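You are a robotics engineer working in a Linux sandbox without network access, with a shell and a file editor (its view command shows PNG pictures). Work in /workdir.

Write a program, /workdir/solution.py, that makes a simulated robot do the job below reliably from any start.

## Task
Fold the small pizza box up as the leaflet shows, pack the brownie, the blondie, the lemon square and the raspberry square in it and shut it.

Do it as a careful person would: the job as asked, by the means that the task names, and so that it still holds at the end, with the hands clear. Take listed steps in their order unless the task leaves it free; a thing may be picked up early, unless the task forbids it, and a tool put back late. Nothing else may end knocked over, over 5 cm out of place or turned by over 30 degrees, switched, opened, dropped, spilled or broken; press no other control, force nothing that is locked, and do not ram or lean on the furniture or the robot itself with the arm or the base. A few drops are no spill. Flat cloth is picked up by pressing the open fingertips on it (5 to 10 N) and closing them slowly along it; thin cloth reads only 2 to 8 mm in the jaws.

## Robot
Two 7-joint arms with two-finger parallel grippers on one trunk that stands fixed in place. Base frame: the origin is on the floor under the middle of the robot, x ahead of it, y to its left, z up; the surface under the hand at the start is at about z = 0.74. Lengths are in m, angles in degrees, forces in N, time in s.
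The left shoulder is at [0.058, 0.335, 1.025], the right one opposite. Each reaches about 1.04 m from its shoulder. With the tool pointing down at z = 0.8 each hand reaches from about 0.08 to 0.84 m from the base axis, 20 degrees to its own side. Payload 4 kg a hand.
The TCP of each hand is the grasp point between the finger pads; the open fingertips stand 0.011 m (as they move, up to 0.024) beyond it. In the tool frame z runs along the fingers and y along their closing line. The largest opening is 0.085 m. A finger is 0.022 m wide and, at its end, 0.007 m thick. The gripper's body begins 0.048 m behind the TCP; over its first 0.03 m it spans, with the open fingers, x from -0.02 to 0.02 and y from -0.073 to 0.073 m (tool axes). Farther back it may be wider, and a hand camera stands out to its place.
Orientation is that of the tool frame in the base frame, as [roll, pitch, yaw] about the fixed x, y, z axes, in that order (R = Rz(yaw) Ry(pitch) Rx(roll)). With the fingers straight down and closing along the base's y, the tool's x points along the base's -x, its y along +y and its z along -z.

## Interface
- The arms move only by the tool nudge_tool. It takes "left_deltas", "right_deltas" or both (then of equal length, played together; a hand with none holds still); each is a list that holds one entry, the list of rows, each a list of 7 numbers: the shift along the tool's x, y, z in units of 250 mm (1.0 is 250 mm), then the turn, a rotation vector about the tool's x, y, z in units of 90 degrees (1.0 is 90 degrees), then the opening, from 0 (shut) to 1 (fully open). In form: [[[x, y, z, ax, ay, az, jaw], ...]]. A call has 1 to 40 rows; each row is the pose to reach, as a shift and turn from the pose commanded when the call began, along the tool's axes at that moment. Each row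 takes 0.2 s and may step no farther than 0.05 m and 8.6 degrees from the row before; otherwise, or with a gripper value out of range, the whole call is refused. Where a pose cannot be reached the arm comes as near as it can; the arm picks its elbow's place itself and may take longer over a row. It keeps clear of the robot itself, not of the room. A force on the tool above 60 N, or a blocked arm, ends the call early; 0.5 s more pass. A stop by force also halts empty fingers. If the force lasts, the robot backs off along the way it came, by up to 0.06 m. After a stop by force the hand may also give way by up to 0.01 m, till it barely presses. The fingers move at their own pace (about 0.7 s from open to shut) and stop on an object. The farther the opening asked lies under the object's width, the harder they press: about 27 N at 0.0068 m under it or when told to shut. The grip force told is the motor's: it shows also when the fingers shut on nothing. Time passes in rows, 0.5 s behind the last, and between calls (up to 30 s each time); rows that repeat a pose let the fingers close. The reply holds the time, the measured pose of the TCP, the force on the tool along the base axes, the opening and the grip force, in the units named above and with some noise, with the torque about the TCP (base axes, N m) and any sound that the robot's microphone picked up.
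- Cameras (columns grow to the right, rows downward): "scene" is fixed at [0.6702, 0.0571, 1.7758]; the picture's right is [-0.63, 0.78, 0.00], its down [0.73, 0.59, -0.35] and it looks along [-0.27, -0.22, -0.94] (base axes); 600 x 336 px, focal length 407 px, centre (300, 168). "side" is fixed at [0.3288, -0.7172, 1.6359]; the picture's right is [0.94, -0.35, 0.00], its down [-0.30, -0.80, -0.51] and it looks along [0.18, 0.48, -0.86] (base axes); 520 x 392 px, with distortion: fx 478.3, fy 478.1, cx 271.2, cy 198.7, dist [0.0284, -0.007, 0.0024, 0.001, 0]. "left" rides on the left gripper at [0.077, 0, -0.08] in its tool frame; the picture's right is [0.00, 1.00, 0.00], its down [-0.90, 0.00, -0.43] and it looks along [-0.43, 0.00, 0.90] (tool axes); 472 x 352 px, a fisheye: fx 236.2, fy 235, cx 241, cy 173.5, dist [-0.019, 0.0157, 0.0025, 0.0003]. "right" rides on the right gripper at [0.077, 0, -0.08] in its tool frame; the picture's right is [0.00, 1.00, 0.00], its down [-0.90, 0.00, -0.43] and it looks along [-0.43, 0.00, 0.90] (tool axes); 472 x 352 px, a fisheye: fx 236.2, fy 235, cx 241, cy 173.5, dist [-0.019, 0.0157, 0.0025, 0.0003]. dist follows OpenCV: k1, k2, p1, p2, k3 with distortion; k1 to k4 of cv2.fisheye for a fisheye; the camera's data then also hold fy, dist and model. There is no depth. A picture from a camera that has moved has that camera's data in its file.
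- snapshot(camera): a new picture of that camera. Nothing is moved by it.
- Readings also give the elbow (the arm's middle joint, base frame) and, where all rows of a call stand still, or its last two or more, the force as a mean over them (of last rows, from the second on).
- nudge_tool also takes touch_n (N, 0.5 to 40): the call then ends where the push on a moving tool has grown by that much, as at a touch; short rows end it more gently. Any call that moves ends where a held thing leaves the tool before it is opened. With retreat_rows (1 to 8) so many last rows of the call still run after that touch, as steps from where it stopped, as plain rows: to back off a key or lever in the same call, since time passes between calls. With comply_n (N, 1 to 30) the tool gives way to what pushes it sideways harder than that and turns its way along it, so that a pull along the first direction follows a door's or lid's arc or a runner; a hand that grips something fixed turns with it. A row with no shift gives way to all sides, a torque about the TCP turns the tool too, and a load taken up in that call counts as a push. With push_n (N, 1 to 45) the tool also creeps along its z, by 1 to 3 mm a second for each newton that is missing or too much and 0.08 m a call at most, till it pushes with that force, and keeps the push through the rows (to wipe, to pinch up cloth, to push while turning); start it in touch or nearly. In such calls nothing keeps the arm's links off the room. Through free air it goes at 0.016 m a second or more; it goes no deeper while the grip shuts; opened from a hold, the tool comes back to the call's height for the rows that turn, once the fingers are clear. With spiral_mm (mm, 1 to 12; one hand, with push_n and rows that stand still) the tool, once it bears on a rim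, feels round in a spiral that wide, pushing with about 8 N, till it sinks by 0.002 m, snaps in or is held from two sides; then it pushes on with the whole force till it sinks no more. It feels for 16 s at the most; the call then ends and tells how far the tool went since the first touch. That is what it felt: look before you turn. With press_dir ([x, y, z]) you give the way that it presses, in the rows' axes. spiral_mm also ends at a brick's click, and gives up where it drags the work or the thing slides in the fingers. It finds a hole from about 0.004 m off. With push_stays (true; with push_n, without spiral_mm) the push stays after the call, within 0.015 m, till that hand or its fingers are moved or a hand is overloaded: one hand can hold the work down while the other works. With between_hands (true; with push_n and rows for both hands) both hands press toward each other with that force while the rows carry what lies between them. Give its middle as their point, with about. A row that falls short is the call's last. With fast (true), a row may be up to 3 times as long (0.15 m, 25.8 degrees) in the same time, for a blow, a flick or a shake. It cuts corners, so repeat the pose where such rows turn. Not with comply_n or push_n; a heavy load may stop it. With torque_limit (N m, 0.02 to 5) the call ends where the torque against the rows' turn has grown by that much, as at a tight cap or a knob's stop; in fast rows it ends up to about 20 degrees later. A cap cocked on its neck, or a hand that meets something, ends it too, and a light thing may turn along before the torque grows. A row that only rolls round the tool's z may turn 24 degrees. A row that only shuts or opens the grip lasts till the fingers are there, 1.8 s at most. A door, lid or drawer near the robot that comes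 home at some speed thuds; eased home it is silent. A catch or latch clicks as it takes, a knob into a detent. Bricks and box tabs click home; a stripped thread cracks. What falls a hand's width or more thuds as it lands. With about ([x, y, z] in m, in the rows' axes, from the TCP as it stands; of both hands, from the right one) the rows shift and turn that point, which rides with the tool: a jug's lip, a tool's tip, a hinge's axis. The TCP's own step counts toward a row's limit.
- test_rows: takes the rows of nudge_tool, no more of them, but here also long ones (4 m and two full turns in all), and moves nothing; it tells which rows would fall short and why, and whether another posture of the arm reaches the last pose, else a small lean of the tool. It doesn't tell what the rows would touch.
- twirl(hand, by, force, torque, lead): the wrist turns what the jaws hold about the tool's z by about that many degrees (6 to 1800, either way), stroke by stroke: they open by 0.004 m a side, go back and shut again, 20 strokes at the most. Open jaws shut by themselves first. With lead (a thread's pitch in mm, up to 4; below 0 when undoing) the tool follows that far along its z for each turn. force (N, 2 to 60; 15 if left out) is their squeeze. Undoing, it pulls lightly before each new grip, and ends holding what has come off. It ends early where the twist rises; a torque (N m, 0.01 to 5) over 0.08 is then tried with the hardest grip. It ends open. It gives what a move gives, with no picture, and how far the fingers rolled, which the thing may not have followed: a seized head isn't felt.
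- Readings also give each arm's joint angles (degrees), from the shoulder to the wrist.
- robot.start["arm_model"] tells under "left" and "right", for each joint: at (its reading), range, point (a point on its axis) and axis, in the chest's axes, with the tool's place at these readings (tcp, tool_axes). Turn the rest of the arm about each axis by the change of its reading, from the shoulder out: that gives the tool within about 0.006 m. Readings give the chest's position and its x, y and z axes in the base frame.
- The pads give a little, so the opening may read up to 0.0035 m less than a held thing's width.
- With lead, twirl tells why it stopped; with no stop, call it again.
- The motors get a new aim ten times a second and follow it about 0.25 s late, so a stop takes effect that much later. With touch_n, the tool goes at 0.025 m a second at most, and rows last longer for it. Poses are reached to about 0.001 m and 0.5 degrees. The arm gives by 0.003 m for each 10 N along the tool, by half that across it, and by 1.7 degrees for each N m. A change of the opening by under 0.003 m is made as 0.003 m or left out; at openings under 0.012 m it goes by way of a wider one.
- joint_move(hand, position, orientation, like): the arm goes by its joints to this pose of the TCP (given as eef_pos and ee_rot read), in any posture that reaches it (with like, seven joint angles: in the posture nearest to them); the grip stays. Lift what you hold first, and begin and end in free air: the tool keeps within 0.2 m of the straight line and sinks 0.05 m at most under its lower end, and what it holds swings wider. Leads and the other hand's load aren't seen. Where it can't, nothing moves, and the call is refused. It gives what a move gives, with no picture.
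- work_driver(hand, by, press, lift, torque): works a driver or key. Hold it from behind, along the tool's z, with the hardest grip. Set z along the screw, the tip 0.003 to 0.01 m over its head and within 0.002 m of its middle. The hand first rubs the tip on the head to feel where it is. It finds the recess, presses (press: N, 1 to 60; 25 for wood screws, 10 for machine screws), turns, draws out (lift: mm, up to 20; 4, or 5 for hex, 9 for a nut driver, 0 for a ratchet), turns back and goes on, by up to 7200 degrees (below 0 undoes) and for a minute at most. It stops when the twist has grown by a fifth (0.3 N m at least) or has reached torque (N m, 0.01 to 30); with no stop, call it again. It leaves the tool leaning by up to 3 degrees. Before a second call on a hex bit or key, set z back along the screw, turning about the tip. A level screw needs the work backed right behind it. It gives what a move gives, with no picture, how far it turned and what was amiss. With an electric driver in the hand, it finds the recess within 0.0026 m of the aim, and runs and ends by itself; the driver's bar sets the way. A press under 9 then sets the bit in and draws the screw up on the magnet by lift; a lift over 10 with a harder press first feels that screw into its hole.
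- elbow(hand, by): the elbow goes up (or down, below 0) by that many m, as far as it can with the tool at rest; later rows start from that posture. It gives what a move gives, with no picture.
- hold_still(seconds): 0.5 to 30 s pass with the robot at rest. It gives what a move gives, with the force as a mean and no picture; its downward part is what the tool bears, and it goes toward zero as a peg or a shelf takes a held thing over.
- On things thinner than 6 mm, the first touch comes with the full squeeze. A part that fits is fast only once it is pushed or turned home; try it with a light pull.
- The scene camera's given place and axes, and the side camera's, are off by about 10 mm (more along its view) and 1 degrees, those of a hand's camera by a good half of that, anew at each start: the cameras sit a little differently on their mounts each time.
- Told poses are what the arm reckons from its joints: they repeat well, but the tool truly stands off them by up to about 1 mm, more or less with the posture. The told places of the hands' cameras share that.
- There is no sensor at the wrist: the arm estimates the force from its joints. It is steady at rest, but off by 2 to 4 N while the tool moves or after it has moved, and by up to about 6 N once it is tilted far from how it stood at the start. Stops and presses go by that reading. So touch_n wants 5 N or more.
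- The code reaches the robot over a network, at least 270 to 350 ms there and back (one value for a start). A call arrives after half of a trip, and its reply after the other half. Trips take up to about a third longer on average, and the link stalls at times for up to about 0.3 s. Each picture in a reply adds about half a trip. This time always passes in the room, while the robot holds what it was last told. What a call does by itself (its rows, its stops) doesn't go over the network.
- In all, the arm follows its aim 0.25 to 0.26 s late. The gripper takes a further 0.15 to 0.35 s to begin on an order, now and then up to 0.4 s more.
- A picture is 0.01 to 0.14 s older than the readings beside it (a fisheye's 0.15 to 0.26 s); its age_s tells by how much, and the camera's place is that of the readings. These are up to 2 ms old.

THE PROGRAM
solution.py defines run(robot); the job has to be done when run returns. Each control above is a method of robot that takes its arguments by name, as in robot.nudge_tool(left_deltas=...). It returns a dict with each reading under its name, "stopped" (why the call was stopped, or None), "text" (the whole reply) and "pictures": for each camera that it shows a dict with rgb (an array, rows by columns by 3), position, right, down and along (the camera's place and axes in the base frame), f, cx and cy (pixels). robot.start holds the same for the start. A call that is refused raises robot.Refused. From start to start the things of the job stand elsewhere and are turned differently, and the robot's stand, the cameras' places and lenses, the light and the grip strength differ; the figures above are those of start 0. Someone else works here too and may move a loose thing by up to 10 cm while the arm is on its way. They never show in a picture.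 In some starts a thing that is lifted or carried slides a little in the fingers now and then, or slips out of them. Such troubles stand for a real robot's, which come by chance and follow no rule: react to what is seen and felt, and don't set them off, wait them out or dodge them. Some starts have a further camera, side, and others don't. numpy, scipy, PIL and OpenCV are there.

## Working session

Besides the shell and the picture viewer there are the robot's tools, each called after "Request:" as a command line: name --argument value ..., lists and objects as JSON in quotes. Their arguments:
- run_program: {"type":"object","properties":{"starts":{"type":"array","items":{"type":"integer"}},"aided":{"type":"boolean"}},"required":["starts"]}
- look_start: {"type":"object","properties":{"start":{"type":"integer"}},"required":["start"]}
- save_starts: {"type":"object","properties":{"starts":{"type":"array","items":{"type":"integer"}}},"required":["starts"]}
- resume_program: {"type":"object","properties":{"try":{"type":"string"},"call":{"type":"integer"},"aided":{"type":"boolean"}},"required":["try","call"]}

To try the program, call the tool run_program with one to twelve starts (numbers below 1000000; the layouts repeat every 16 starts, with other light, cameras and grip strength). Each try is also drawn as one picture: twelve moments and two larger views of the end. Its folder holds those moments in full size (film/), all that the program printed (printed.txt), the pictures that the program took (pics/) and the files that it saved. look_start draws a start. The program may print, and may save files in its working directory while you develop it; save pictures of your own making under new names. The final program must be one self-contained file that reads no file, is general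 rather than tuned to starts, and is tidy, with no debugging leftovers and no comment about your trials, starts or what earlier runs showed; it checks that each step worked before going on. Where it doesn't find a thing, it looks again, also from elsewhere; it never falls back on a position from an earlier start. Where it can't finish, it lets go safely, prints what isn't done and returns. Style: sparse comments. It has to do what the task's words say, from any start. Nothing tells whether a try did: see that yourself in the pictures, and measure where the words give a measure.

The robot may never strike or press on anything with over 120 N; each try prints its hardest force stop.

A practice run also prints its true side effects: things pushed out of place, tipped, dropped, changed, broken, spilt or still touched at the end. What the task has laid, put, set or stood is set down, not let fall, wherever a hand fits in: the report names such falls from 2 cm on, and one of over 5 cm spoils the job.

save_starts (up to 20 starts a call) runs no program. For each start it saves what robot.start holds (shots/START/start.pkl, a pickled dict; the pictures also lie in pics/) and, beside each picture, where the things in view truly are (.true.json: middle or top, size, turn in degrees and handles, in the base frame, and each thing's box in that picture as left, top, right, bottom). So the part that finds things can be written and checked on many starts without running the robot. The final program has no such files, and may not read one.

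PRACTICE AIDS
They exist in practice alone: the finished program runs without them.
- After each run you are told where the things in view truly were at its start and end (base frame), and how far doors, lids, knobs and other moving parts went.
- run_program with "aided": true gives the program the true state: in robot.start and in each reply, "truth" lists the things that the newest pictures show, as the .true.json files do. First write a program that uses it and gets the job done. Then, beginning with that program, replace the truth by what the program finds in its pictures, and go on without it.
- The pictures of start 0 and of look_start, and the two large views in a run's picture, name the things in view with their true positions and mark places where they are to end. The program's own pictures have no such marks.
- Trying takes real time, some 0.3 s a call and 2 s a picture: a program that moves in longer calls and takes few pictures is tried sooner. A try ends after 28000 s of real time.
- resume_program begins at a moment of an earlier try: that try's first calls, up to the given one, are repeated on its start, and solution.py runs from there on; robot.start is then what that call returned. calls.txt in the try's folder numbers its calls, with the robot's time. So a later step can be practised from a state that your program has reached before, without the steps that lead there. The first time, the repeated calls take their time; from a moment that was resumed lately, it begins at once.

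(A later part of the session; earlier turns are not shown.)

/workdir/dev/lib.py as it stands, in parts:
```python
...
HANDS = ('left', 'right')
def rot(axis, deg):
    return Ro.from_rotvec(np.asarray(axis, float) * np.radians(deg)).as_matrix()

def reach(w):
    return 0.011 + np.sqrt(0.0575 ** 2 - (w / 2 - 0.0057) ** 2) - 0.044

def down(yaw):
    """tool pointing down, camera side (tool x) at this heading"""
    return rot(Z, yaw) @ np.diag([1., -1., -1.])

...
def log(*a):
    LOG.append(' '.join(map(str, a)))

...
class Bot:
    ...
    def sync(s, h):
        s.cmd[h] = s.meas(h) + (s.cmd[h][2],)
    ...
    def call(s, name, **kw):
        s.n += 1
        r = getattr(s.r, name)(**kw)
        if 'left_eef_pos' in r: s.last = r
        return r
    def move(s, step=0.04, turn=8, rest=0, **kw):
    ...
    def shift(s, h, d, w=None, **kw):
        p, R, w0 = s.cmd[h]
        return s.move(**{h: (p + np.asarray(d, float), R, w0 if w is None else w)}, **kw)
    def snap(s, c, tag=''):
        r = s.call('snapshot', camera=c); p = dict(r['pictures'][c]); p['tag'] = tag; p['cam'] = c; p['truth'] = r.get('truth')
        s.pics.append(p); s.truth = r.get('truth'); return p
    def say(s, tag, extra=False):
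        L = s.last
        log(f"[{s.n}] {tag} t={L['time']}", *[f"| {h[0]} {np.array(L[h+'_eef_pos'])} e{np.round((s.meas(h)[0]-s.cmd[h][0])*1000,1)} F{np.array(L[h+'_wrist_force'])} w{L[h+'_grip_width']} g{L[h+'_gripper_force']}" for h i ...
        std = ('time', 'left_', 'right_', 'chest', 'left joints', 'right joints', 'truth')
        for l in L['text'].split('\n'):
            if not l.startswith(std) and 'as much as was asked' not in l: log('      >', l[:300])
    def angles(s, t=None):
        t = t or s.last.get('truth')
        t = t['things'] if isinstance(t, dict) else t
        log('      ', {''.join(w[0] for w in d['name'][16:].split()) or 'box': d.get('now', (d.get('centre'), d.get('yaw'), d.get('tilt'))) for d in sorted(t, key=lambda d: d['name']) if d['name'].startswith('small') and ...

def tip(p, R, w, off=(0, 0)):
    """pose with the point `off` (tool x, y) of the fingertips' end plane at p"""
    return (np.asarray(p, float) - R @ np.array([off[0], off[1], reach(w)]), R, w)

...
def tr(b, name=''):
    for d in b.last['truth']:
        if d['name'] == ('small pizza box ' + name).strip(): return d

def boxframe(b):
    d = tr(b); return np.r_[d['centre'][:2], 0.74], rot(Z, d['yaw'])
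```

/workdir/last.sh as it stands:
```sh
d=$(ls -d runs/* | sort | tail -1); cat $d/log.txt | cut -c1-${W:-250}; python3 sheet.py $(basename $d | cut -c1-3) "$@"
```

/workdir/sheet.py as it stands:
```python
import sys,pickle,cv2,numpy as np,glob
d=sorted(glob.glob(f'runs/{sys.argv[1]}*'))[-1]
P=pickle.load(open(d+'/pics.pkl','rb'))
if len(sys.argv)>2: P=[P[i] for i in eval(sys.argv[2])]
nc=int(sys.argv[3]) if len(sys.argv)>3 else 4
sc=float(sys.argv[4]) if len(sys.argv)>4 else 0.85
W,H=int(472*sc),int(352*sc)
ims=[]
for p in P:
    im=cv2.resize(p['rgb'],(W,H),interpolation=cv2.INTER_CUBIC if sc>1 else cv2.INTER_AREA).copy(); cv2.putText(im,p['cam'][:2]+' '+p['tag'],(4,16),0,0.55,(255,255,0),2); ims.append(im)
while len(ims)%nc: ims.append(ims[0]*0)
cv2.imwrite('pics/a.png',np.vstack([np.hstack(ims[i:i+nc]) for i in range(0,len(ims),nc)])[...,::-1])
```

Request:
run_program --starts '[7]' --aided true

```text
start 7: the program ran to its end; ended at 71 s after 42 calls; force stops 0; side effects: none; picture: runs/006_start7/film.png
truly, at the start (base frame, m): small pizza box middle [0.441, -0.032, 0.741], turned 179.0 degrees; brownie middle [0.495, 0.243, 0.762], turned 73.0 degrees; small pizza box inside top [0.441, -0.033, 0.743], turned 179.0 degrees; blondie middle [0.524, 0.324, 0.762], turned 66.0 degrees; lemon square middle [0.401, 0.276, 0.762], turned 68.0 degrees; raspberry square middle [0.429, 0.357, 0.762], turned 75.0 degrees; small pizza box right side middle [0.328, -0.031, 0.741], turned to 0.0 degrees (shut 90.0, open 0.0); small pizza box right front ear middle [0.33, 0.087, 0.741], turned to -0.0 degrees (shut 90.0, open 0.0); small pizza box front wall middle [0.442, 0.086, 0.741], turned to -0.0 degrees (shut 90.0, open 0.0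); small pizza box right back ear middle [0.327, -0.147, 0.741], turned to 0.0 degrees (shut 90.0, open 0.0); small pizza box back wall middle [0.439, -0.149, 0.741], turned to -0.0 degrees (shut 90.0, open 0.0); small pizza box wall top middle [0.442, 0.115, 0.741], turned to -0.0 degrees (shut 90.0, open 0.0); small pizza box left side middle [0.553, -0.033, 0.741], turned to 0.0 degrees (shut 90.0, open 0.0); small pizza box inner wall middle [0.442, 0.143, 0.741], turned to 0.0 degrees (shut 90.0, open 0.0); small pizza box left front ear middle [0.554, 0.085, 0.741], turned to -0.0 degrees (shut 90.0, open 0.0); boiled egg middle [0.356, 0.648, 0.771], turned -90.0 degrees
truly, at the end (base frame, m): small pizza box middle [0.421, -0.036, 0.742], turned -177.0 degrees; brownie middle [0.495, 0.243, 0.762], turned 73.0 degrees; small pizza box inside top [0.421, -0.038, 0.743], turned -177.0 degrees; blondie middle [0.524, 0.324, 0.762], turned 66.0 degrees; lemon square middle [0.401, 0.276, 0.762], turned 68.0 degrees; raspberry square middle [0.429, 0.357, 0.762], turned 75.0 degrees; small pizza box left side middle [0.533, -0.029, 0.742], turned to 0.0 degrees (shut 90.0, open 0.0); small pizza box back wall middle [0.428, -0.153, 0.741], turned to -0.0 degrees (shut 90.0, open 0.0); small pizza box left back ear middle [0.54, -0.146, 0.742], turned to 0.0 degrees (shut 90.0, open 0.0); small pizza box left front ear middle [0.526, 0.088, 0.742], turned to 0.0 degrees (shut 90.0, open 0.0); small pizza box right side middle [0.309, -0.043, 0.742], turned to 0.0 degrees (shut 90.0, open 0.0); small pizza box front wall middle [0.414, 0.081, 0.742], turned to 0.0 degrees (shut 90.0, open 0.0); small pizza box right back ear middle [0.316, -0.159, 0.742], turned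 to 0.0 degrees (shut 90.0, open 0.0); small pizza box lid middle [0.435, -0.265, 0.741], turned to 0.0 degrees (shut 90.0, open 0.0); small pizza box left lid wing middle [0.537, -0.262, 0.742], turned to 0.0 degrees (shut 90.0, open 0.0); small pizza box wall top middle [0.412, 0.11, 0.742], turned to 0.0 degrees (shut 90.0, open 0.0)
truly, parts that move: small pizza box right side turns from 90 (shut) to 0 (open) degrees: 0 at the start, 0 to 0 on the way, 0 at the end; small pizza box right front ear turns from 90 (shut) to 0 (open) degrees: -0 at the start, -0 to -0 on the way, -0 at the end; small pizza box front wall turns from 90 (shut) to 0 (open) degrees: -0 at the start, -0 to -0 on the way, 0 at the end; small pizza box right back ear turns from 90 (shut) to 0 (open) degrees: 0 at the start, 0 to 0 on the way, 0 at the end; small pizza box back wall turns from 90 (shut) to 0 (open) degrees: -0 at the start, -0 to -0 on the way, -0 at the end; small pizza box wall top turns from 90 (shut) to 0 (open) degrees: -0 at the start, -0 to -0 on the way, 0 at the end; small pizza box left side turns from 90 (shut) to 0 (open) degrees: 0 at the start, 0 to 1.6 on the way, 0 at the end; small pizza box inner wall turns from 90 (shut) to 0 (open) degrees: 0 at the start, 0 to 0 on the way, -0 at the end
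```

```bash
cd /workdir; sh last.sh
```

```text
[3] touch t=7.4 | l [0.5829 0.0464 0.9616] e[0.5 0.9 0.4] F[ 0.5 -1.  -0.9] w0.0504 g0.1 | r [ 0.4766 -0.0861  0.7661] e[0. 0. 0.] F[ 1.8 -0.9  2.8] w0.0 g25.0 STOP
[4] press t=9.2 | l [0.5827 0.0463 0.9617] e[0.3 0.8 0.5] F[ 0.5 -1.  -0.8] w0.0504 g0.2 | r [ 0.4766 -0.086   0.7643] e[0.  0.1 6.2] F[ 0.7 -3.3 17.4] w0.0 g25.3 
       {'box': ([0.441, -0.032, 0.741], 179.0, 0)}
[6] near t=13.1 | l [ 0.5609 -0.0049  0.7715] e[ 0.5 -0.8  0.2] F[ 0.2  0.1 -1.9] w0.0504 g0.0 
[7] touch t=14.9 | l [ 0.5607 -0.0047  0.7631] e[0. 0. 0.] F[ 0.7 -0.1  0.6] w0.0504 g0.1 STOP
[8] edge t=16.4 | l [ 0.5502 -0.0028  0.7629] e[ 1.5  1.7 -0.2] F[ 4.4  1.1 -2.3] w0.0507 g1.5 
       {'box': ([0.438, -0.032, 0.741], -180.0, 0)}
[9] push t=18.0 | l [ 0.5483 -0.0022  0.7631] e[1.6 2.3 0. ] F[ 3.6  1.3 -1.7] w0.0507 g1.9 
       {'box': ([0.436, -0.032, 0.741], -179.0, 0)}
I [-0.1283 -0.0293 -0.0001]
[11] arc 3 t=20.7 | l [ 0.5474 -0.0021  0.7645] e[ 0.8  2.4 -1.2] F[ 3.4  0.2 -1.7] w0.0507 g1.5 
       {'box': ([0.435, -0.033, 0.741], -179.0, 0), 'ls': 1.6}
[12] arc 6 t=22.9 | l [ 0.5462 -0.0041  0.7673] e[-0.2  0.4 -1. ] F[ 1.4 -0.8 -2.3] w0.0504 g0.1 
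       {'box': ([0.435, -0.033, 0.741], -179.0, 0), 'ls': 0.8}
[13] arc 12 t=24.9 | l [ 0.5458 -0.004   0.7728] e[ 0.2  0.4 -0.7] F[ 1.1 -0.8 -1.7] w0.0504 g0.1 
       {'box': ([0.435, -0.033, 0.741], -179.0, 0), 'ls': 0.8}
[16] off t=27.3 | l [ 0.5651 -0.0043  0.7926] e[-0.5  0.5 -0.9] F[-1.5  0.2 -2.1] w0.0504 g0.0 
       {'box': ([0.435, -0.032, 0.741], -179.0, 0), 'ls': 0.8}
[18] near t=29.9 | l [0.5537 0.0001 0.7716] e[0.3 0.  0.3] F[ 0.4 -0.4 -0.9] w0.0504 g0.1 
[19] touch t=31.6 | l [ 0.5542 -0.0007  0.7629] e[0. 0. 0.] F[-1.4  1.6 -1.1] w0.0504 g0.1 STOP
[20] edge t=33.2 | l [ 0.5467 -0.      0.763 ] e[0. 0. 0.] F[ 0.4  0.4 -2.5] w0.0504 g0.0 STOP
       {'box': ([0.433, -0.033, 0.741], -178.0, 0), 'ls': 0.6}
[21] push t=34.8 | l [ 0.5425 -0.0006  0.7632] e[ 0.8 -0.5  0.2] F[ 1.2  0.8 -1. ] w0.0504 g0.1 
       {'box': ([0.431, -0.034, 0.741], -178.0, 0), 'ls': 0.4}
I [-0.1303 -0.0302 -0.0003]
[23] arc 3 t=37.5 | l [ 0.5422 -0.0006  0.7653] e[ 0.6 -0.5 -0.3] F[ 0.3  1.  -1.3] w0.0504 g0.0 
       {'box': ([0.43, -0.034, 0.741], -178.0, 0), 'ls': 0.4}
[24] arc 6 t=39.7 | l [ 0.542  -0.0008  0.7683] e[ 0.6 -0.7  0.1] F[ 0.7 -0.7 -2.1] w0.0504 g0.1 
       {'box': ([0.43, -0.034, 0.741], -178.0, 0), 'ls': 0.4}
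[25] arc 12 t=41.8 | l [ 0.5409 -0.0012  0.7729] e[ 0.3 -1.1 -0.5] F[ 0.4 -0.7 -2.1] w0.0504 g0.0 
       {'box': ([0.43, -0.034, 0.741], -178.0, 0), 'ls': 0.4}
[28] off t=44.2 | l [ 0.5612 -0.0002  0.7936] e[ 0.6 -0.4  0.2] F[ 0.5 -0.4 -1.4] w0.0504 g0.1 
       {'box': ([0.43, -0.034, 0.741], -178.0, 0), 'ls': 0.4}
[30] near t=47.3 | l [0.5507 0.0005 0.7752] e[-0.1  0.3  1.3] F[ 0.3 -0.6 -2.3] w0.0504 g0.0 
[31] touch t=49.1 | l [0.5512 0.0005 0.7662] e[0. 0. 0.] F[-0.9 -0.8  0.7] w0.0504 g0.1 STOP
[32] edge t=50.8 | l [0.5414 0.0008 0.7663] e[0. 0. 0.] F[ 1.6 -0.7 -2.2] w0.0504 g0.1 STOP
       {'box': ([0.425, -0.035, 0.742], -177.0, 0), 'ls': 0.2}
[33] push t=52.5 | l [0.5374 0.0003 0.7661] e[ 1.  -0.3 -0.2] F[ 2.3 -0.5  1.3] w0.0507 g1.4 
       {'box': ([0.424, -0.035, 0.742], -177.0, 0), 'ls': 0.1}
I [-0.1276 -0.0309  0.0004]
[35] arc 3 t=54.6 | l [ 0.5363 -0.0004  0.7681] e[-0.  -1.  -0.8] F[-0.4  0.3 -1. ] w0.0504 g0.0 
       {'box': ([0.421, -0.036, 0.742], -177.0, 0)}
[36] arc 6 t=56.0 | l [ 0.5362 -0.0003  0.7709] e[ 0.1 -0.9 -0.6] F[ 0.8  0.4 -1.8] w0.0504 g0.1 
       {'box': ([0.421, -0.036, 0.742], -177.0, 0)}
[37] arc 12 t=57.5 | l [ 0.5359 -0.0001  0.7762] e[ 0.6 -0.7 -0.5] F[-0.9 -1.  -2. ] w0.0504 g0.1 
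       {'box': ([0.421, -0.036, 0.742], -177.0, 0)}
[40] off t=59.8 | l [0.5554 0.001  0.796 ] e[ 0.1 -0.3 -0.7] F[ 1.2  0.  -2.4] w0.0504 g0.1 
       {'box': ([0.421, -0.036, 0.742], -177.0, 0)}
       {'box': ([0.421, -0.036, 0.742], -177.0, 0)}
```

View /workdir/pics/a.png

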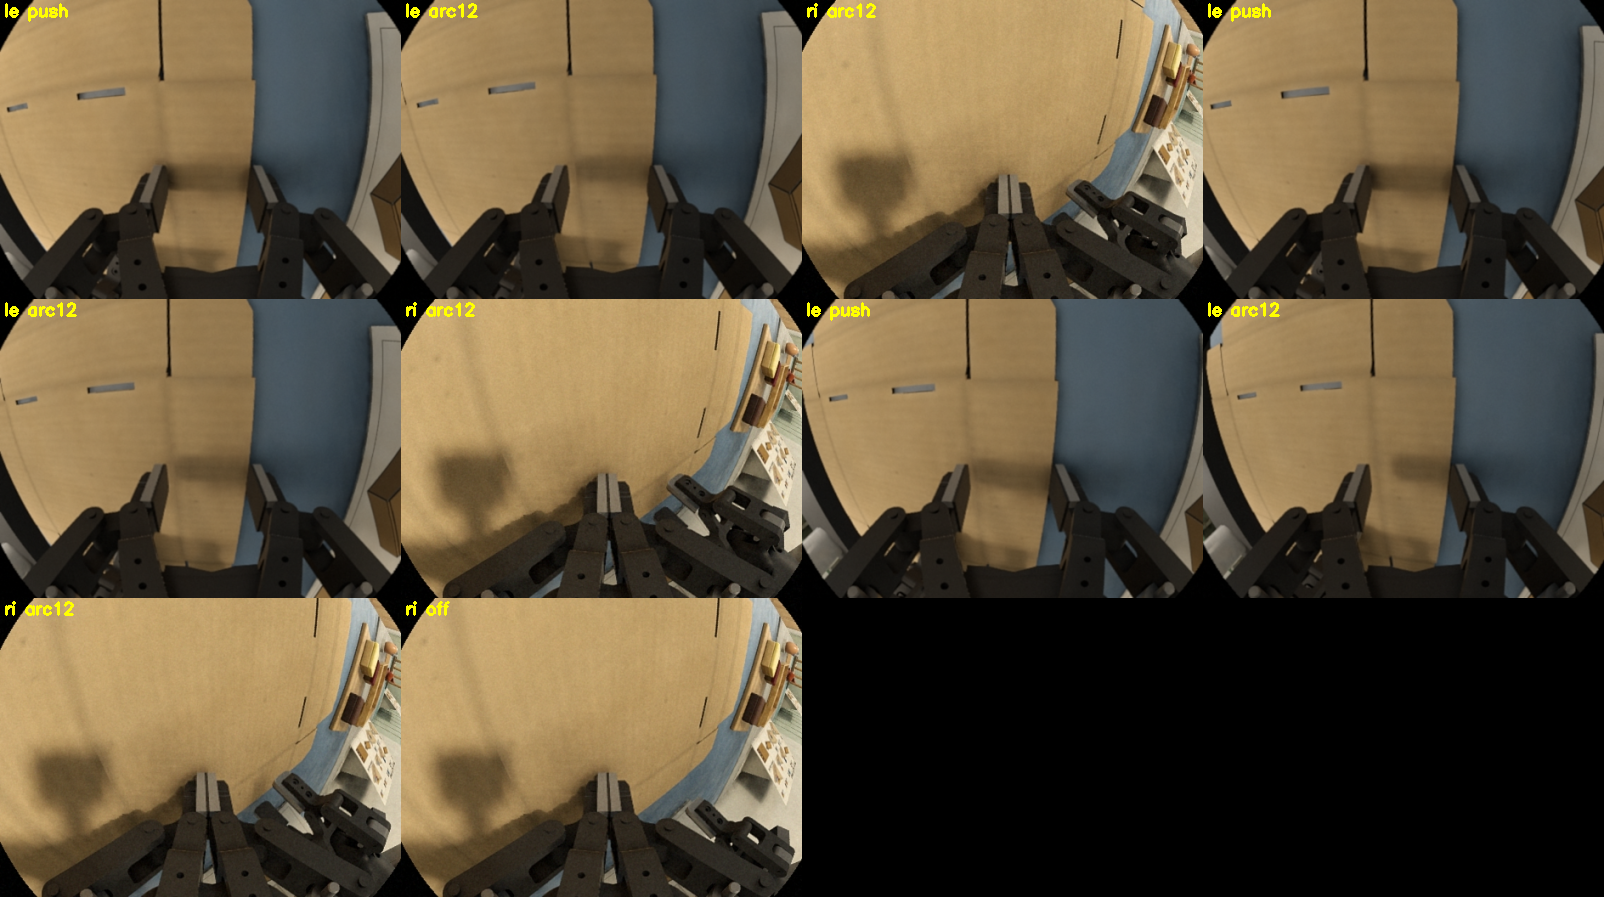

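```bash
cd /workdir; cat > dev/e3.py <<'E'
def main(b):
    c, B = boxframe(b)
    P = lambda x, y, z: c + B @ [x, y, z]
    Rh = B @ rot(X, -25) @ rot(Y, 15) @ down(90 + 180 * 0) if 0 else B @ rot(X, -25) @ rot(Y, 15) @ down(0)
    b.move(right=tip(P(-0.0, 0.0, 0.1), Rh, 0.0), left=tip(P(-0.14, -0.08, 0.2), B @ down(-90), 0.05)); b.sync('right')
    for lean, inw, n in [(5, 0.012, 5), (5, 0.012, 2), (0, 0.012, 10), (12, 0.012, 5)]:
        c, B = boxframe(b)
        b.show = HANDS
        b.move(right=tip(P(-0.02, 0.0, 0.012), Rh, 0.0))
        b.shift('right', -Z * 0.02, touch_n=6)
        b.shift('right', -Z * 0.008, rest=1); b.say('press')
        R = B @ rot(X, 15) @ rot(Y, -lean) @ down(-90) if 0 else B @ rot(Y, -lean) @ down(-90)
        sg = np.sign((B.T @ R)[0, 1])
        w = 0.02 if lean > 10 else 0.05
        if lean == 0: R = B @ rot(Y, -3) @ down(-90); w = 0.07
        pose = lambda I: tip(P(*I), R, w, (0, -sg * w / 2))
        I = np.array([-0.141, -0.01, 0])
        b.move(left=[pose(I + Z * 0.03)]); b.sync('left')
        b.move(left=[pose(I + Z * 0.008)])
        b.shift('left', -Z * 0.015, touch_n=6); b.say('touch')
        p, R, _ = b.cmd['left']; I = B.T @ (p + R @ [0, -sg * w / 2, reach(w)] - c); log('I', I)
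        I = I + X * 0.008
        L = 0.05
        b.move(left=[pose(I - X * 0.004), pose(I)] + [pose(I + X * inw * a / 0.6 + L * np.array([1 - np.cos(a), 0, np.sin(a)])) for a in np.linspace(0, 0.6, n + 1)[1:]]); b.say('arc'); b.angles()
        got = tr(b, 'left side')['now']
        b.snap('left', 'arc'); b.snap('right', 'arc')
        b.shift('left', B @ [-0.02, 0, 0.0]); b.say('off'); b.angles()
        if got > 5: break
        b.shift('right', Z * 0.02)
    b.snap('right', 'off')
    b.call('hold_still', seconds=10); b.angles()
E
cat dev/lib.py dev/e3.py > solution.py
```

```text
(no output)
```

Request:
run_program --starts '[7]' --aided true

```text
start 7: the program ran to its end; ended at 76 s after 47 calls; force stops 0; side effects: none; picture: runs/007_start7/film.png
truly, at the start (base frame, m): small pizza box middle [0.441, -0.032, 0.741], turned 179.0 degrees; brownie middle [0.495, 0.243, 0.762], turned 73.0 degrees; small pizza box inside top [0.441, -0.033, 0.743], turned 179.0 degrees; blondie middle [0.524, 0.324, 0.762], turned 66.0 degrees; lemon square middle [0.401, 0.276, 0.762], turned 68.0 degrees; raspberry square middle [0.429, 0.357, 0.762], turned 75.0 degrees; small pizza box right side middle [0.328, -0.031, 0.741], turned to 0.0 degrees (shut 90.0, open 0.0); small pizza box right front ear middle [0.33, 0.087, 0.741], turned to -0.0 degrees (shut 90.0, open 0.0); small pizza box front wall middle [0.442, 0.086, 0.741], turned to -0.0 degrees (shut 90.0, open 0.0); small pizza box right back ear middle [0.327, -0.147, 0.741], turned to 0.0 degrees (shut 90.0, open 0.0); small pizza box back wall middle [0.439, -0.149, 0.741], turned to -0.0 degrees (shut 90.0, open 0.0); small pizza box wall top middle [0.442, 0.115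, 0.741], turned to -0.0 degrees (shut 90.0, open 0.0); small pizza box left side middle [0.553, -0.033, 0.741], turned to 0.0 degrees (shut 90.0, open 0.0); small pizza box inner wall middle [0.442, 0.143, 0.741], turned to 0.0 degrees (shut 90.0, open 0.0); small pizza box left front ear middle [0.554, 0.085, 0.741], turned to -0.0 degrees (shut 90.0, open 0.0); boiled egg middle [0.356, 0.648, 0.771], turned -90.0 degrees
truly, at the end (base frame, m): small pizza box middle [0.43, -0.03, 0.742], turned -179.0 degrees; brownie middle [0.495, 0.243, 0.762], turned 73.0 degrees; small pizza box inside top [0.43, -0.032, 0.743], turned -179.0 degrees; blondie middle [0.524, 0.324, 0.762], turned 66.0 degrees; lemon square middle [0.401, 0.276, 0.762], turned 68.0 degrees; raspberry square middle [0.429, 0.357, 0.762], turned 75.0 degrees; small pizza box left side middle [0.542, -0.028, 0.742], turned to 1.1 degrees (shut 90.0, open 0.0); small pizza box back wall middle [0.432, -0.148, 0.742], turned to 0.0 degrees (shut 90.0, open 0.0); small pizza box left front ear middle [0.539, 0.089, 0.742], turned to 0.0 degrees (shut 90.0, open 0.0); small pizza box front wall middle [0.427, 0.087, 0.742], turned to 0.0 degrees (shut 90.0, open 0.0); small pizza box right side middle [0.317, -0.033, 0.742], turned to 0.0 degrees (shut 90.0, open 0.0); small pizza box left back ear middle [0.544, -0.145, 0.742], turned to 0.0 degrees (shut 90.0, open 0.0); small pizza box wall top middle [0.427, 0.116, 0.742], turned to -0.0 degrees (shut 90.0, open 0.0); small pizza box right back ear middle [0.32, -0.149, 0.742], turned to 0.0 degrees (shut 90.0, open 0.0); small pizza box right front ear middle [0.315, 0.085, 0.742], turned to 0.0 degrees (shut 90.0, open 0.0); small pizza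 box inner wall middle [0.426, 0.144, 0.742], turned to -0.0 degrees (shut 90.0, open 0.0)
truly, parts that move: small pizza box right side turns from 90 (shut) to 0 (open) degrees: 0 at the start, 0 to 0 on the way, 0 at the end; small pizza box right front ear turns from 90 (shut) to 0 (open) degrees: -0 at the start, -0 to -0 on the way, 0 at the end; small pizza box front wall turns from 90 (shut) to 0 (open) degrees: -0 at the start, -0 to -0 on the way, 0 at the end; small pizza box right back ear turns from 90 (shut) to 0 (open) degrees: 0 at the start, 0 to 0 on the way, 0 at the end; small pizza box back wall turns from 90 (shut) to 0 (open) degrees: -0 at the start, -0 to -0 on the way, 0 at the end; small pizza box wall top turns from 90 (shut) to 0 (open) degrees: -0 at the start, -0 to -0 on the way, -0 at the end; small pizza box left side turns from 90 (shut) to 0 (open) degrees: 0 at the start, 0 to 1.1 on the way, 1.1 at the end; small pizza box inner wall turns from 90 (shut) to 0 (open) degrees: 0 at the start, 0 to 0 on the way, -0 at the end
```

```bash
cd /workdir; sh last.sh
```

```text
[4] press t=8.6 | l [0.5823 0.0462 0.9619] e[-0.1  0.7  0.7] F[ 0.3 -0.3  0.4] w0.0504 g0.0 | r [ 0.4546 -0.0416  0.7666] e[-0.2 -0.2  6.6] F[-1.1 -0.9 15.3] w0.0 g25.1 
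[7] touch t=14.3 | l [ 0.5607 -0.024   0.7626] e[0. 0. 0.] F[0.4 1.7 1.4] w0.0504 g0.1 | r [ 0.4547 -0.0414  0.7677] e[-0.1  0.   7.7] F[ 1.3 -0.4  4. ] w0.0 g24.6 STOP
I [-0.1428 -0.0101 -0.0005]
[8] arc t=16.7 | l [ 0.531  -0.0236  0.7907] e[-1.  -0.1 -0.1] F[ 0.6 -0.9 -1.5] w0.0504 g0.1 | r [ 0.4539 -0.0413  0.7678] e[-0.9  0.1  7.8] F[0.7 0.2 4.6] w0.0 g24.6 
       {'box': ([0.438, -0.031, 0.741], 180.0, 0), 'ls': 0.9}
[11] off t=18.9 | l [ 0.5505 -0.0241  0.7904] e[-1.5 -0.3 -0.4] F[-0.5  1.8 -2.5] w0.0504 g0.1 | r [ 0.4539 -0.0413  0.7678] e[-0.9  0.1  7.8] F[0.5 0.  4.8] w0.0 g24.9 
       {'box': ([0.438, -0.031, 0.741], 180.0, 0), 'ls': 0.9}
[15] press t=24.4 | l [ 0.5507 -0.0239  0.7901] e[-1.3 -0.1 -0.7] F[ 0.1  1.3 -2.5] w0.0504 g0.1 | r [ 0.452  -0.0412  0.7669] e[-0.1 -0.2  7.1] F[-1.5 -1.3 16.2] w0.0 g25.1 
[18] touch t=28.4 | l [ 0.5566 -0.0214  0.763 ] e[0. 0. 0.] F[-0.8 -0.1  0.3] w0.0504 g0.0 | r [ 0.4521 -0.0412  0.7676] e[ 0.  -0.2  7.8] F[2.  1.2 3.3] w0.0 g25.2 STOP
I [-0.1417 -0.0095 -0.0003]
[19] arc t=30.2 | l [ 0.5275 -0.0212  0.79  ] e[-0.4  0.2 -1.2] F[ 0.6 -1.4 -0.1] w0.0504 g0.0 | r [ 0.4509 -0.041   0.7674] e[-1.2  0.   7.6] F[0.3 0.6 3.1] w0.0 g24.6 
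       {'box': ([0.435, -0.031, 0.741], -180.0, 0), 'ls': 0.3}
[22] off t=32.5 | l [ 0.5473 -0.0214  0.7908] e[-0.6  0.  -0.4] F[ 0.5 -0.3 -2. ] w0.0504 g0.0 | r [ 0.451  -0.041   0.7674] e[-1.1  0.   7.6] F[0.1 0.7 3.2] w0.0 g24.7 
       {'box': ([0.435, -0.031, 0.741], -180.0, 0), 'ls': 0.3}
[26] press t=37.9 | l [ 0.547  -0.0212  0.791 ] e[-0.9  0.2 -0.2] F[ 0.8  0.6 -2.7] w0.0504 g0.0 | r [ 0.4489 -0.0409  0.7667] e[0.1 0.  6.6] F[-1.2 -2.3 16.8] w0.0 g23.9 
[29] touch t=42.3 | l [ 0.542  -0.0214  0.7576] e[0. 0. 0.] F[ 0.3  0.  -1.2] w0.0705 g0.0 | r [ 0.4487 -0.0409  0.7675] e[-0.1  0.   7.4] F[1.8 0.  4.2] w0.0 g24.9 STOP
I [-0.1412 -0.0096 -0.0006]
[30] arc t=45.6 | l [ 0.5134 -0.0209  0.7853] e[ 0.1  0.5 -0.5] F[ 0.9 -0.4 -0.2] w0.0705 g0.0 | r [ 0.448  -0.0408  0.7675] e[-0.8  0.1  7.4] F[0.7 0.3 3.9] w0.0 g25.6 
       {'box': ([0.433, -0.03, 0.741], -179.0, 0), 'ls': 1.0}
[33] off t=47.9 | l [ 0.533  -0.0215  0.7856] e[-0.3 -0.1 -0.2] F[-0.8 -1.  -1.5] w0.0705 g0.0 | r [ 0.4481 -0.0408  0.7675] e[-0.7  0.1  7.4] F[0.8 0.3 4. ] w0.0 g25.1 
       {'box': ([0.433, -0.03, 0.741], -179.0, 0), 'ls': 1.0}
[37] press t=53.4 | l [ 0.5331 -0.0213  0.786 ] e[-0.2  0.1  0.2] F[ 0.  -1.1 -0.7] w0.0705 g0.1 | r [ 0.4472 -0.0398  0.7667] e[ 0.  -0.1  6.9] F[-2.3 -2.6 16.2] w0.0 g24.7 
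[40] touch t=58.3 | l [ 0.5702 -0.0173  0.7661] e[0. 0. 0.] F[-0.7 -1.6 -0.3] w0.0201 g0.1 | r [ 0.4472 -0.0398  0.7675] e[ 0.  -0.1  7.7] F[ 0.9 -0.1  3.6] w0.0 g25.4 STOP
I [-0.1422 -0.0102  0.0002]
[41] arc t=60.6 | l [ 0.5404 -0.0179  0.794 ] e[-1.1 -0.1 -0.3] F[ 1.3  0.4 -2. ] w0.0201 g0.1 | r [ 0.4459 -0.0394  0.7673] e[-1.3  0.3  7.5] F[-0.5  0.3  3.6] w0.0 g25.2 
       {'box': ([0.43, -0.03, 0.741], -179.0, 0), 'ls': 1.1}
[44] off t=62.8 | l [ 0.5603 -0.0177  0.7939] e[-1.2 -0.2 -0.4] F[ 0.9 -1.1 -1.6] w0.0201 g0.0 | r [ 0.446  -0.0394  0.7674] e[-1.2  0.3  7.6] F[-0.2  0.1  3.7] w0.0 g25.1 
       {'box': ([0.43, -0.03, 0.741], -179.0, 0), 'ls': 1.1}
       {'box': ([0.43, -0.03, 0.742], -179.0, 0), 'ls': 1.1}
```

View /workdir/pics/a.png

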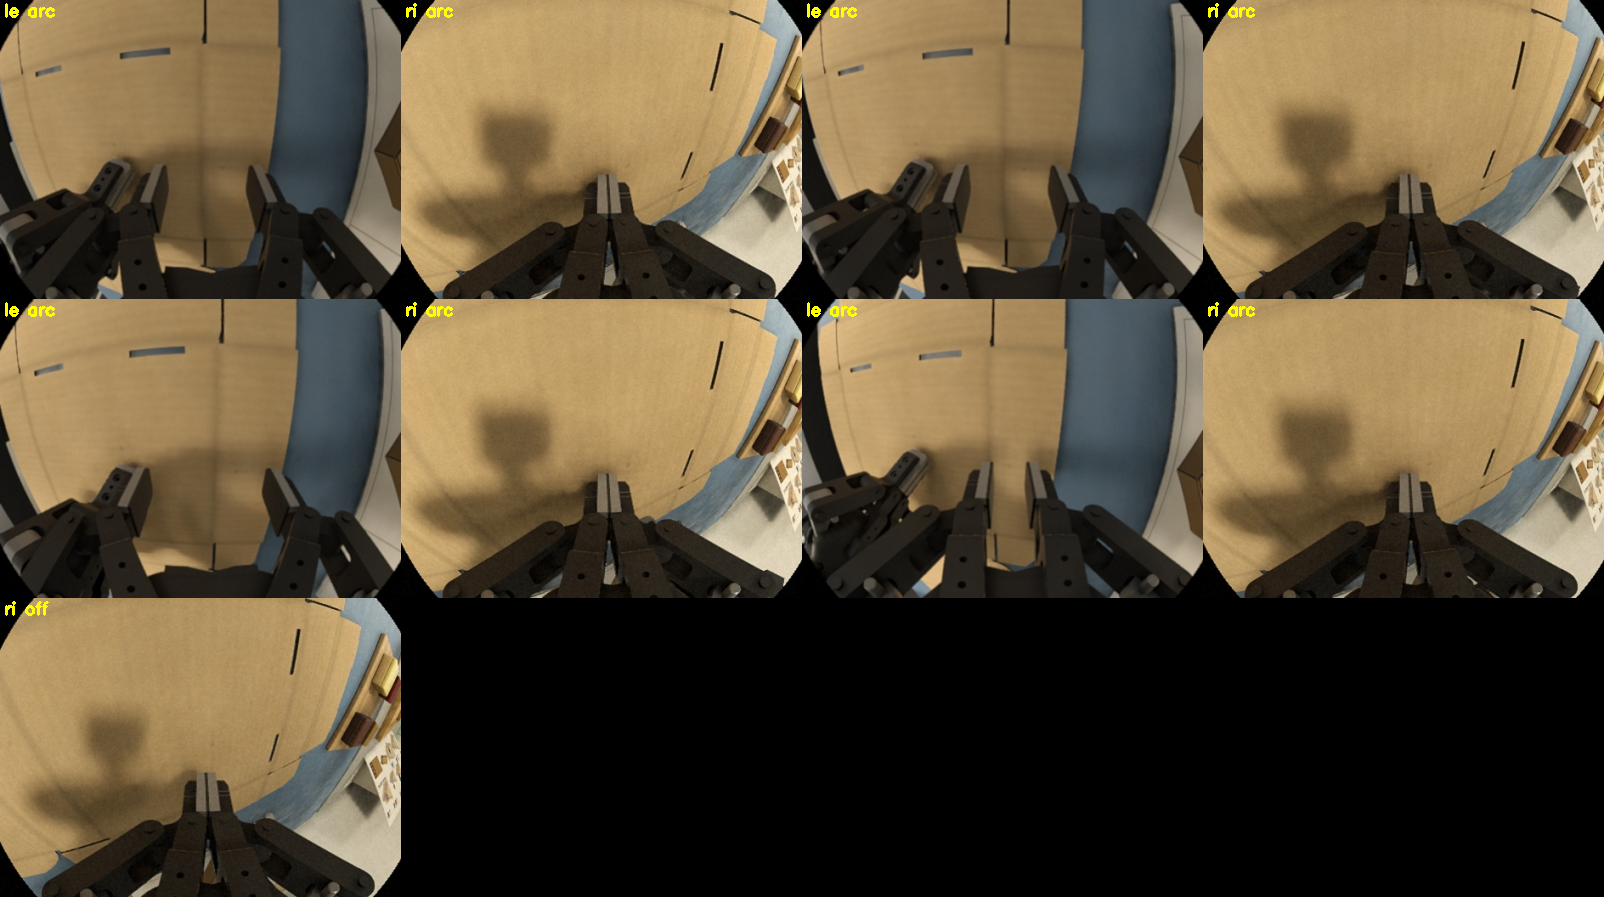

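```bash
cd /workdir; cat > dev/e3.py <<'E'
def main(b):
    c, B = boxframe(b)
    P = lambda x, y, z: c + B @ [x, y, z]
    Rh = B @ rot(X, -25) @ rot(Y, 15) @ down(0)
    b.move(right=tip(P(-0.0, 0.0, 0.1), Rh, 0.0), left=tip(P(-0.14, -0.08, 0.2), B @ down(-90), 0.05)); b.sync('right')
    for lean, w, inw, n in [(5, 0.05, 0.006, 4), (3, 0.07, 0.01, 1), (12, 0.02, 0.006, 4)]:
        c, B = boxframe(b)
        R = B @ rot(Y, -lean) @ down(-90)
        sg = np.sign((B.T @ R)[0, 1])
        pose = lambda I: tip(P(*I), R, w, (0, -sg * w / 2))
        I = np.array([-0.141, -0.01, 0])
        b.move(left=[pose(I + Z * 0.03)], right=tip(P(-0.02, 0.0, 0.02), Rh, 0.0)); b.sync('left'); b.sync('right')
        b.move(left=[pose(I + Z * 0.008)], right=tip(P(-0.02, 0.0, 0.012), Rh, 0.0))
        b.shift('left', -Z * 0.015, touch_n=6)
        b.shift('right', -Z * 0.02, touch_n=6)
        b.shift('right', -Z * 0.010, rest=1); b.say('press')
        p, R, _ = b.cmd['left']; I = B.T @ (p + R @ [0, -sg * w / 2, reach(w)] - c); log('I', I)
        I = I + X * 0.008
        L = 0.05
        b.move(left=[pose(I - X * 0.004), pose(I)], rest=2); b.say('push'); b.angles()
        for a0, a1 in [(0, 3), (3, 6), (6, 12), (12, 25), (25, 45)]:
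            b.move(left=[pose(I + X * inw * a / 0.6 + L * np.array([1 - np.cos(a), 0, np.sin(a)])) for a in np.radians(np.linspace(a0, a1, n + 1)[1:])]); b.say(f'arc {a1}'); b.angles()
            got = tr(b, 'left side')['now']
            if a1 == 12:
                b.snap('left', f'arc{a1}'); b.snap('right', f'arc{a1}')
                if got < 5: break
        b.shift('left', B @ [-0.02, 0, 0.0]); b.say('off'); b.angles()
        if got > 5: break
        b.shift('right', Z * 0.02)
    b.snap('right', 'off')
    b.call('hold_still', seconds=10); b.angles()
E
cat dev/lib.py dev/e3.py > solution.py
```

```text
(no output)
```

Request:
run_program --starts '[7]' --aided true

```text
start 7: the program ran to its end; ended at 72 s after 44 calls; force stops 0; side effects: none; picture: runs/008_start7/film.png
truly, at the start (base frame, m): small pizza box middle [0.441, -0.032, 0.741], turned 179.0 degrees; brownie middle [0.495, 0.243, 0.762], turned 73.0 degrees; small pizza box inside top [0.441, -0.033, 0.743], turned 179.0 degrees; blondie middle [0.524, 0.324, 0.762], turned 66.0 degrees; lemon square middle [0.401, 0.276, 0.762], turned 68.0 degrees; raspberry square middle [0.429, 0.357, 0.762], turned 75.0 degrees; small pizza box right side middle [0.328, -0.031, 0.741], turned to 0.0 degrees (shut 90.0, open 0.0); small pizza box right front ear middle [0.33, 0.087, 0.741], turned to -0.0 degrees (shut 90.0, open 0.0); small pizza box front wall middle [0.442, 0.086, 0.741], turned to -0.0 degrees (shut 90.0, open 0.0); small pizza box right back ear middle [0.327, -0.147, 0.741], turned to 0.0 degrees (shut 90.0, open 0.0); small pizza box back wall middle [0.439, -0.149, 0.741], turned to -0.0 degrees (shut 90.0, open 0.0); small pizza box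 wall top middle [0.442, 0.115, 0.741], turned to -0.0 degrees (shut 90.0, open 0.0); small pizza box left side middle [0.553, -0.033, 0.741], turned to 0.0 degrees (shut 90.0, open 0.0); small pizza box inner wall middle [0.442, 0.143, 0.741], turned to 0.0 degrees (shut 90.0, open 0.0); small pizza box left front ear middle [0.554, 0.085, 0.741], turned to -0.0 degrees (shut 90.0, open 0.0); boiled egg middle [0.356, 0.648, 0.771], turned -90.0 degrees
truly, at the end (base frame, m): small pizza box middle [0.44, -0.031, 0.742], turned 180.0 degrees; brownie middle [0.495, 0.243, 0.762], turned 73.0 degrees; small pizza box inside top [0.44, -0.033, 0.743], turned 180.0 degrees; blondie middle [0.524, 0.324, 0.762], turned 66.0 degrees; lemon square middle [0.401, 0.276, 0.762], turned 68.0 degrees; raspberry square middle [0.429, 0.357, 0.762], turned 75.0 degrees; small pizza box left side middle [0.552, -0.031, 0.742], turned to 0.1 degrees (shut 90.0, open 0.0); small pizza box back wall middle [0.44, -0.148, 0.741], turned to -0.0 degrees (shut 90.0, open 0.0); small pizza box left front ear middle [0.553, 0.086, 0.742], turned to -0.0 degrees (shut 90.0, open 0.0); small pizza box right side middle [0.328, -0.03, 0.742], turned to 0.0 degrees (shut 90.0, open 0.0); small pizza box front wall middle [0.441, 0.086, 0.742], turned to 0.0 degrees (shut 90.0, open 0.0); small pizza box left back ear middle [0.552, -0.148, 0.742], turned to -0.0 degrees (shut 90.0, open 0.0); small pizza box wall top middle [0.441, 0.115, 0.742], turned to -0.0 degrees (shut 90.0, open 0.0); small pizza box right back ear middle [0.328, -0.147, 0.742], turned to 0.0 degrees (shut 90.0, open 0.0); small pizza box right front ear middle [0.328, 0.087, 0.742], turned to 0.0 degrees (shut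 90.0, open 0.0); small pizza box inner wall middle [0.441, 0.144, 0.742], turned to -0.0 degrees (shut 90.0, open 0.0)
truly, parts that move: small pizza box right side turns from 90 (shut) to 0 (open) degrees: 0 at the start, 0 to 0 on the way, 0 at the end; small pizza box right front ear turns from 90 (shut) to 0 (open) degrees: -0 at the start, -0 to -0 on the way, 0 at the end; small pizza box front wall turns from 90 (shut) to 0 (open) degrees: -0 at the start, -0 to -0 on the way, 0 at the end; small pizza box right back ear turns from 90 (shut) to 0 (open) degrees: 0 at the start, 0 to 0 on the way, 0 at the end; small pizza box back wall turns from 90 (shut) to 0 (open) degrees: -0 at the start, -0 to -0 on the way, -0 at the end; small pizza box wall top turns from 90 (shut) to 0 (open) degrees: -0 at the start, -0 to -0 on the way, -0 at the end; small pizza box left side turns from 90 (shut) to 0 (open) degrees: 0 at the start, 0 to 12.9 on the way, 0.1 at the end; small pizza box inner wall turns from 90 (shut) to 0 (open) degrees: 0 at the start, 0 to 0 on the way, -0 at the end
```

```bash
cd /workdir; sh last.sh
```

```text
[6] press t=12.7 | l [ 0.5592 -0.025   0.7629] e[-0.1  0.3  0. ] F[ 0.2  0.6 -0.9] w0.0504 g0.1 | r [ 0.4556 -0.042   0.7666] e[0.  0.  8.7] F[-0.6 -2.2 21.7] w0.0 g25.3 
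I [-0.1413 -0.0087 -0.0003]
[7] push t=14.4 | l [ 0.553  -0.0252  0.7634] e[ 1.7 -0.   0.5] F[ 4.1  0.3 -2.4] w0.0507 g1.6 | r [ 0.4556 -0.0419  0.7666] e[0.  0.1 8.7] F[-0.8 -2.3 22. ] w0.0 g24.9 
       {'box': ([0.441, -0.032, 0.741], 179.0, 0), 'ls': 0.8}
[8] arc 3 t=16.1 | l [ 0.553  -0.0253  0.7654] e[ 2.3 -0.1 -0.1] F[ 5.4 -0.9 -3.4] w0.0507 g1.6 | r [ 0.4556 -0.0419  0.7666] e[0.  0.1 8.7] F[-0.9 -2.3 22. ] w0.0 g25.4 
       {'box': ([0.441, -0.032, 0.741], 179.0, 0), 'ls': 2.8}
[9] arc 6 t=17.8 | l [ 0.5525 -0.0249  0.7681] e[ 2.5  0.2 -0. ] F[ 4.5 -1.2 -2.6] w0.0513 g2.1 | r [ 0.4556 -0.0419  0.7666] e[0.  0.1 8.7] F[-0.7 -1.9 22. ] w0.0 g24.4 
       {'box': ([0.441, -0.031, 0.741], 179.0, 0), 'ls': 5.4}
[10] arc 12 t=19.5 | l [ 0.5482 -0.0251  0.7732] e[ 0.1  0.  -0.1] F[-0.2  0.3 -1.7] w0.0504 g0.1 | r [ 0.4556 -0.0418  0.7666] e[0.  0.2 8.7] F[-0.7 -2.4 21.9] w0.0 g24.8 
       {'box': ([0.441, -0.031, 0.741], 179.0, 0), 'ls': 0.1}
[13] off t=22.1 | l [ 0.5678 -0.0248  0.7732] e[-0.3  0.7 -0.1] F[ 1.2  0.3 -1.9] w0.0504 g0.1 | r [ 0.4557 -0.0418  0.7666] e[0.1 0.2 8.7] F[-0.5 -2.2 21.8] w0.0 g25.5 
       {'box': ([0.441, -0.031, 0.741], 179.0, 0), 'ls': 0.1}
[19] press t=30.8 | l [ 0.5467 -0.0221  0.7579] e[-0.5  0.6  0.7] F[-0.6  0.6 -1.1] w0.0705 g0.1 | r [ 0.4536 -0.042   0.7668] e[0.2 0.  8.9] F[-4.2 -2.9 20. ] w0.0 g25.3 
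I [-0.1415 -0.0093 -0.0007]
[20] push t=32.7 | l [ 0.542  -0.0224  0.759 ] e[2.8 0.3 1.8] F[ 5.6  0.  -4.1] w0.0711 g2.1 | r [ 0.4536 -0.042   0.7667] e[0.2 0.  8.8] F[-3.8 -2.7 20.4] w0.0 g25.0 
       {'box': ([0.44, -0.031, 0.741], 180.0, 0), 'ls': 1.7}
[21] arc 3 t=33.8 | l [ 0.5417 -0.0224  0.7612] e[3.4 0.3 1.4] F[ 5.  -0.9 -3.1] w0.0711 g2.5 | r [ 0.4536 -0.042   0.7667] e[0.2 0.  8.8] F[-4.1 -2.9 20.3] w0.0 g25.6 
       {'box': ([0.44, -0.031, 0.741], 180.0, 0), 'ls': 4.1}
[22] arc 6 t=34.9 | l [ 0.541  -0.0221  0.7642] e[3.8 0.6 1.8] F[ 6.2 -2.2 -3.8] w0.0711 g2.8 | r [ 0.4536 -0.0419  0.7667] e[0.2 0.1 8.8] F[-4.2 -2.8 20.4] w0.0 g25.4 
       {'box': ([0.44, -0.031, 0.741], 180.0, 0), 'ls': 7.7}
[23] arc 12 t=36.0 | l [ 0.5396 -0.0217  0.7693] e[5.  1.  1.7] F[ 6.9 -0.7 -4.5] w0.0717 g4.1 | r [ 0.4535 -0.0417  0.7667] e[0.1 0.3 8.8] F[-4.3 -2.4 20.5] w0.0 g24.7 
       {'box': ([0.44, -0.031, 0.741], 180.0, 0), 'ls': 12.9}
[26] arc 25 t=38.2 | l [ 0.5274 -0.0222  0.7789] e[0.2 0.5 0.6] F[ 1.1  0.  -1.5] w0.0705 g0.1 | r [ 0.4534 -0.0416  0.7667] e[0.  0.4 8.8] F[-3.9 -2.  19.7] w0.0 g25.0 
       {'box': ([0.44, -0.031, 0.741], 180.0, 0), 'ls': 0.1}
[27] arc 45 t=39.3 | l [ 0.5157 -0.0214  0.7941] e[4.2 1.3 1.5] F[ 7.4 -0.9 -4. ] w0.0693 g0.1 | r [ 0.4531 -0.0415  0.7668] e[-0.3  0.5  8.9] F[-5.  -2.2 20.1] w0.0 g25.0 
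       {'box': ([0.44, -0.031, 0.741], 180.0, 0), 'ls': 0.1}
[28] off t=40.5 | l [ 0.531  -0.0218  0.7931] e[-0.5  0.9  0.5] F[-0.2  0.4 -0.8] w0.0705 g0.0 | r [ 0.4533 -0.0415  0.7668] e[-0.1  0.5  8.9] F[-3.5 -1.7 19.4] w0.0 g25.0 
       {'box': ([0.44, -0.031, 0.741], 180.0, 0), 'ls': 0.1}
[34] press t=49.4 | l [ 0.577  -0.0209  0.7664] e[-0.6  0.3  0.2] F[ 0.4 -0.2 -3.2] w0.0201 g0.1 | r [ 0.4533 -0.0408  0.7667] e[0.  0.  8.5] F[-2.4 -2.7 19.8] w0.0 g24.9 
I [-0.1424 -0.0098  0.0003]
[35] push t=51.1 | l [ 0.5707 -0.021   0.7674] e[1.1 0.2 1.2] F[ 3.7  0.6 -2.3] w0.0204 g1.5 | r [ 0.4534 -0.0407  0.7667] e[0.1 0.1 8.5] F[-2.6 -2.8 19.8] w0.0 g24.8 
       {'box': ([0.44, -0.031, 0.741], 180.0, 0), 'ls': 0.8}
[36] arc 3 t=52.9 | l [ 0.5703 -0.0208  0.7697] e[1.3 0.4 0.9] F[ 4.2 -0.6 -3.6] w0.0207 g2.1 | r [ 0.4534 -0.0407  0.7667] e[0.1 0.1 8.5] F[-2.2 -2.9 19.8] w0.0 g25.1 
       {'box': ([0.44, -0.031, 0.741], 180.0, 0), 'ls': 3.4}
[37] arc 6 t=54.6 | l [ 0.5702 -0.0208  0.771 ] e[ 1.9  0.4 -0.4] F[ 4.2 -0.9 -4.2] w0.0207 g2.3 | r [ 0.4534 -0.0407  0.7667] e[0.1 0.1 8.5] F[-2.3 -2.8 19.9] w0.0 g24.7 
       {'box': ([0.44, -0.031, 0.741], 180.0, 0), 'ls': 5.3}
[38] arc 12 t=57.0 | l [ 0.5661 -0.0201  0.7753] e[-0.3  1.1 -1.3] F[ 0.8 -0.4 -2.4] w0.0201 g0.0 | r [ 0.4534 -0.0407  0.7667] e[0.1 0.1 8.5] F[-2.2 -2.6 19.8] w0.0 g24.9 
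       {'box': ([0.44, -0.031, 0.741], 180.0, 0), 'ls': 0.1}
[41] off t=59.2 | l [ 0.5863 -0.0206  0.7767] e[-0.1  0.6  0.1] F[-0.6  1.  -2.4] w0.0201 g0.1 | r [ 0.4534 -0.0406  0.7667] e[0.1 0.2 8.5] F[-2.2 -2.7 19.9] w0.0 g24.9 
       {'box': ([0.44, -0.031, 0.741], 180.0, 0), 'ls': 0.1}
       {'box': ([0.44, -0.031, 0.742], 180.0, 0), 'ls': 0.1}
```

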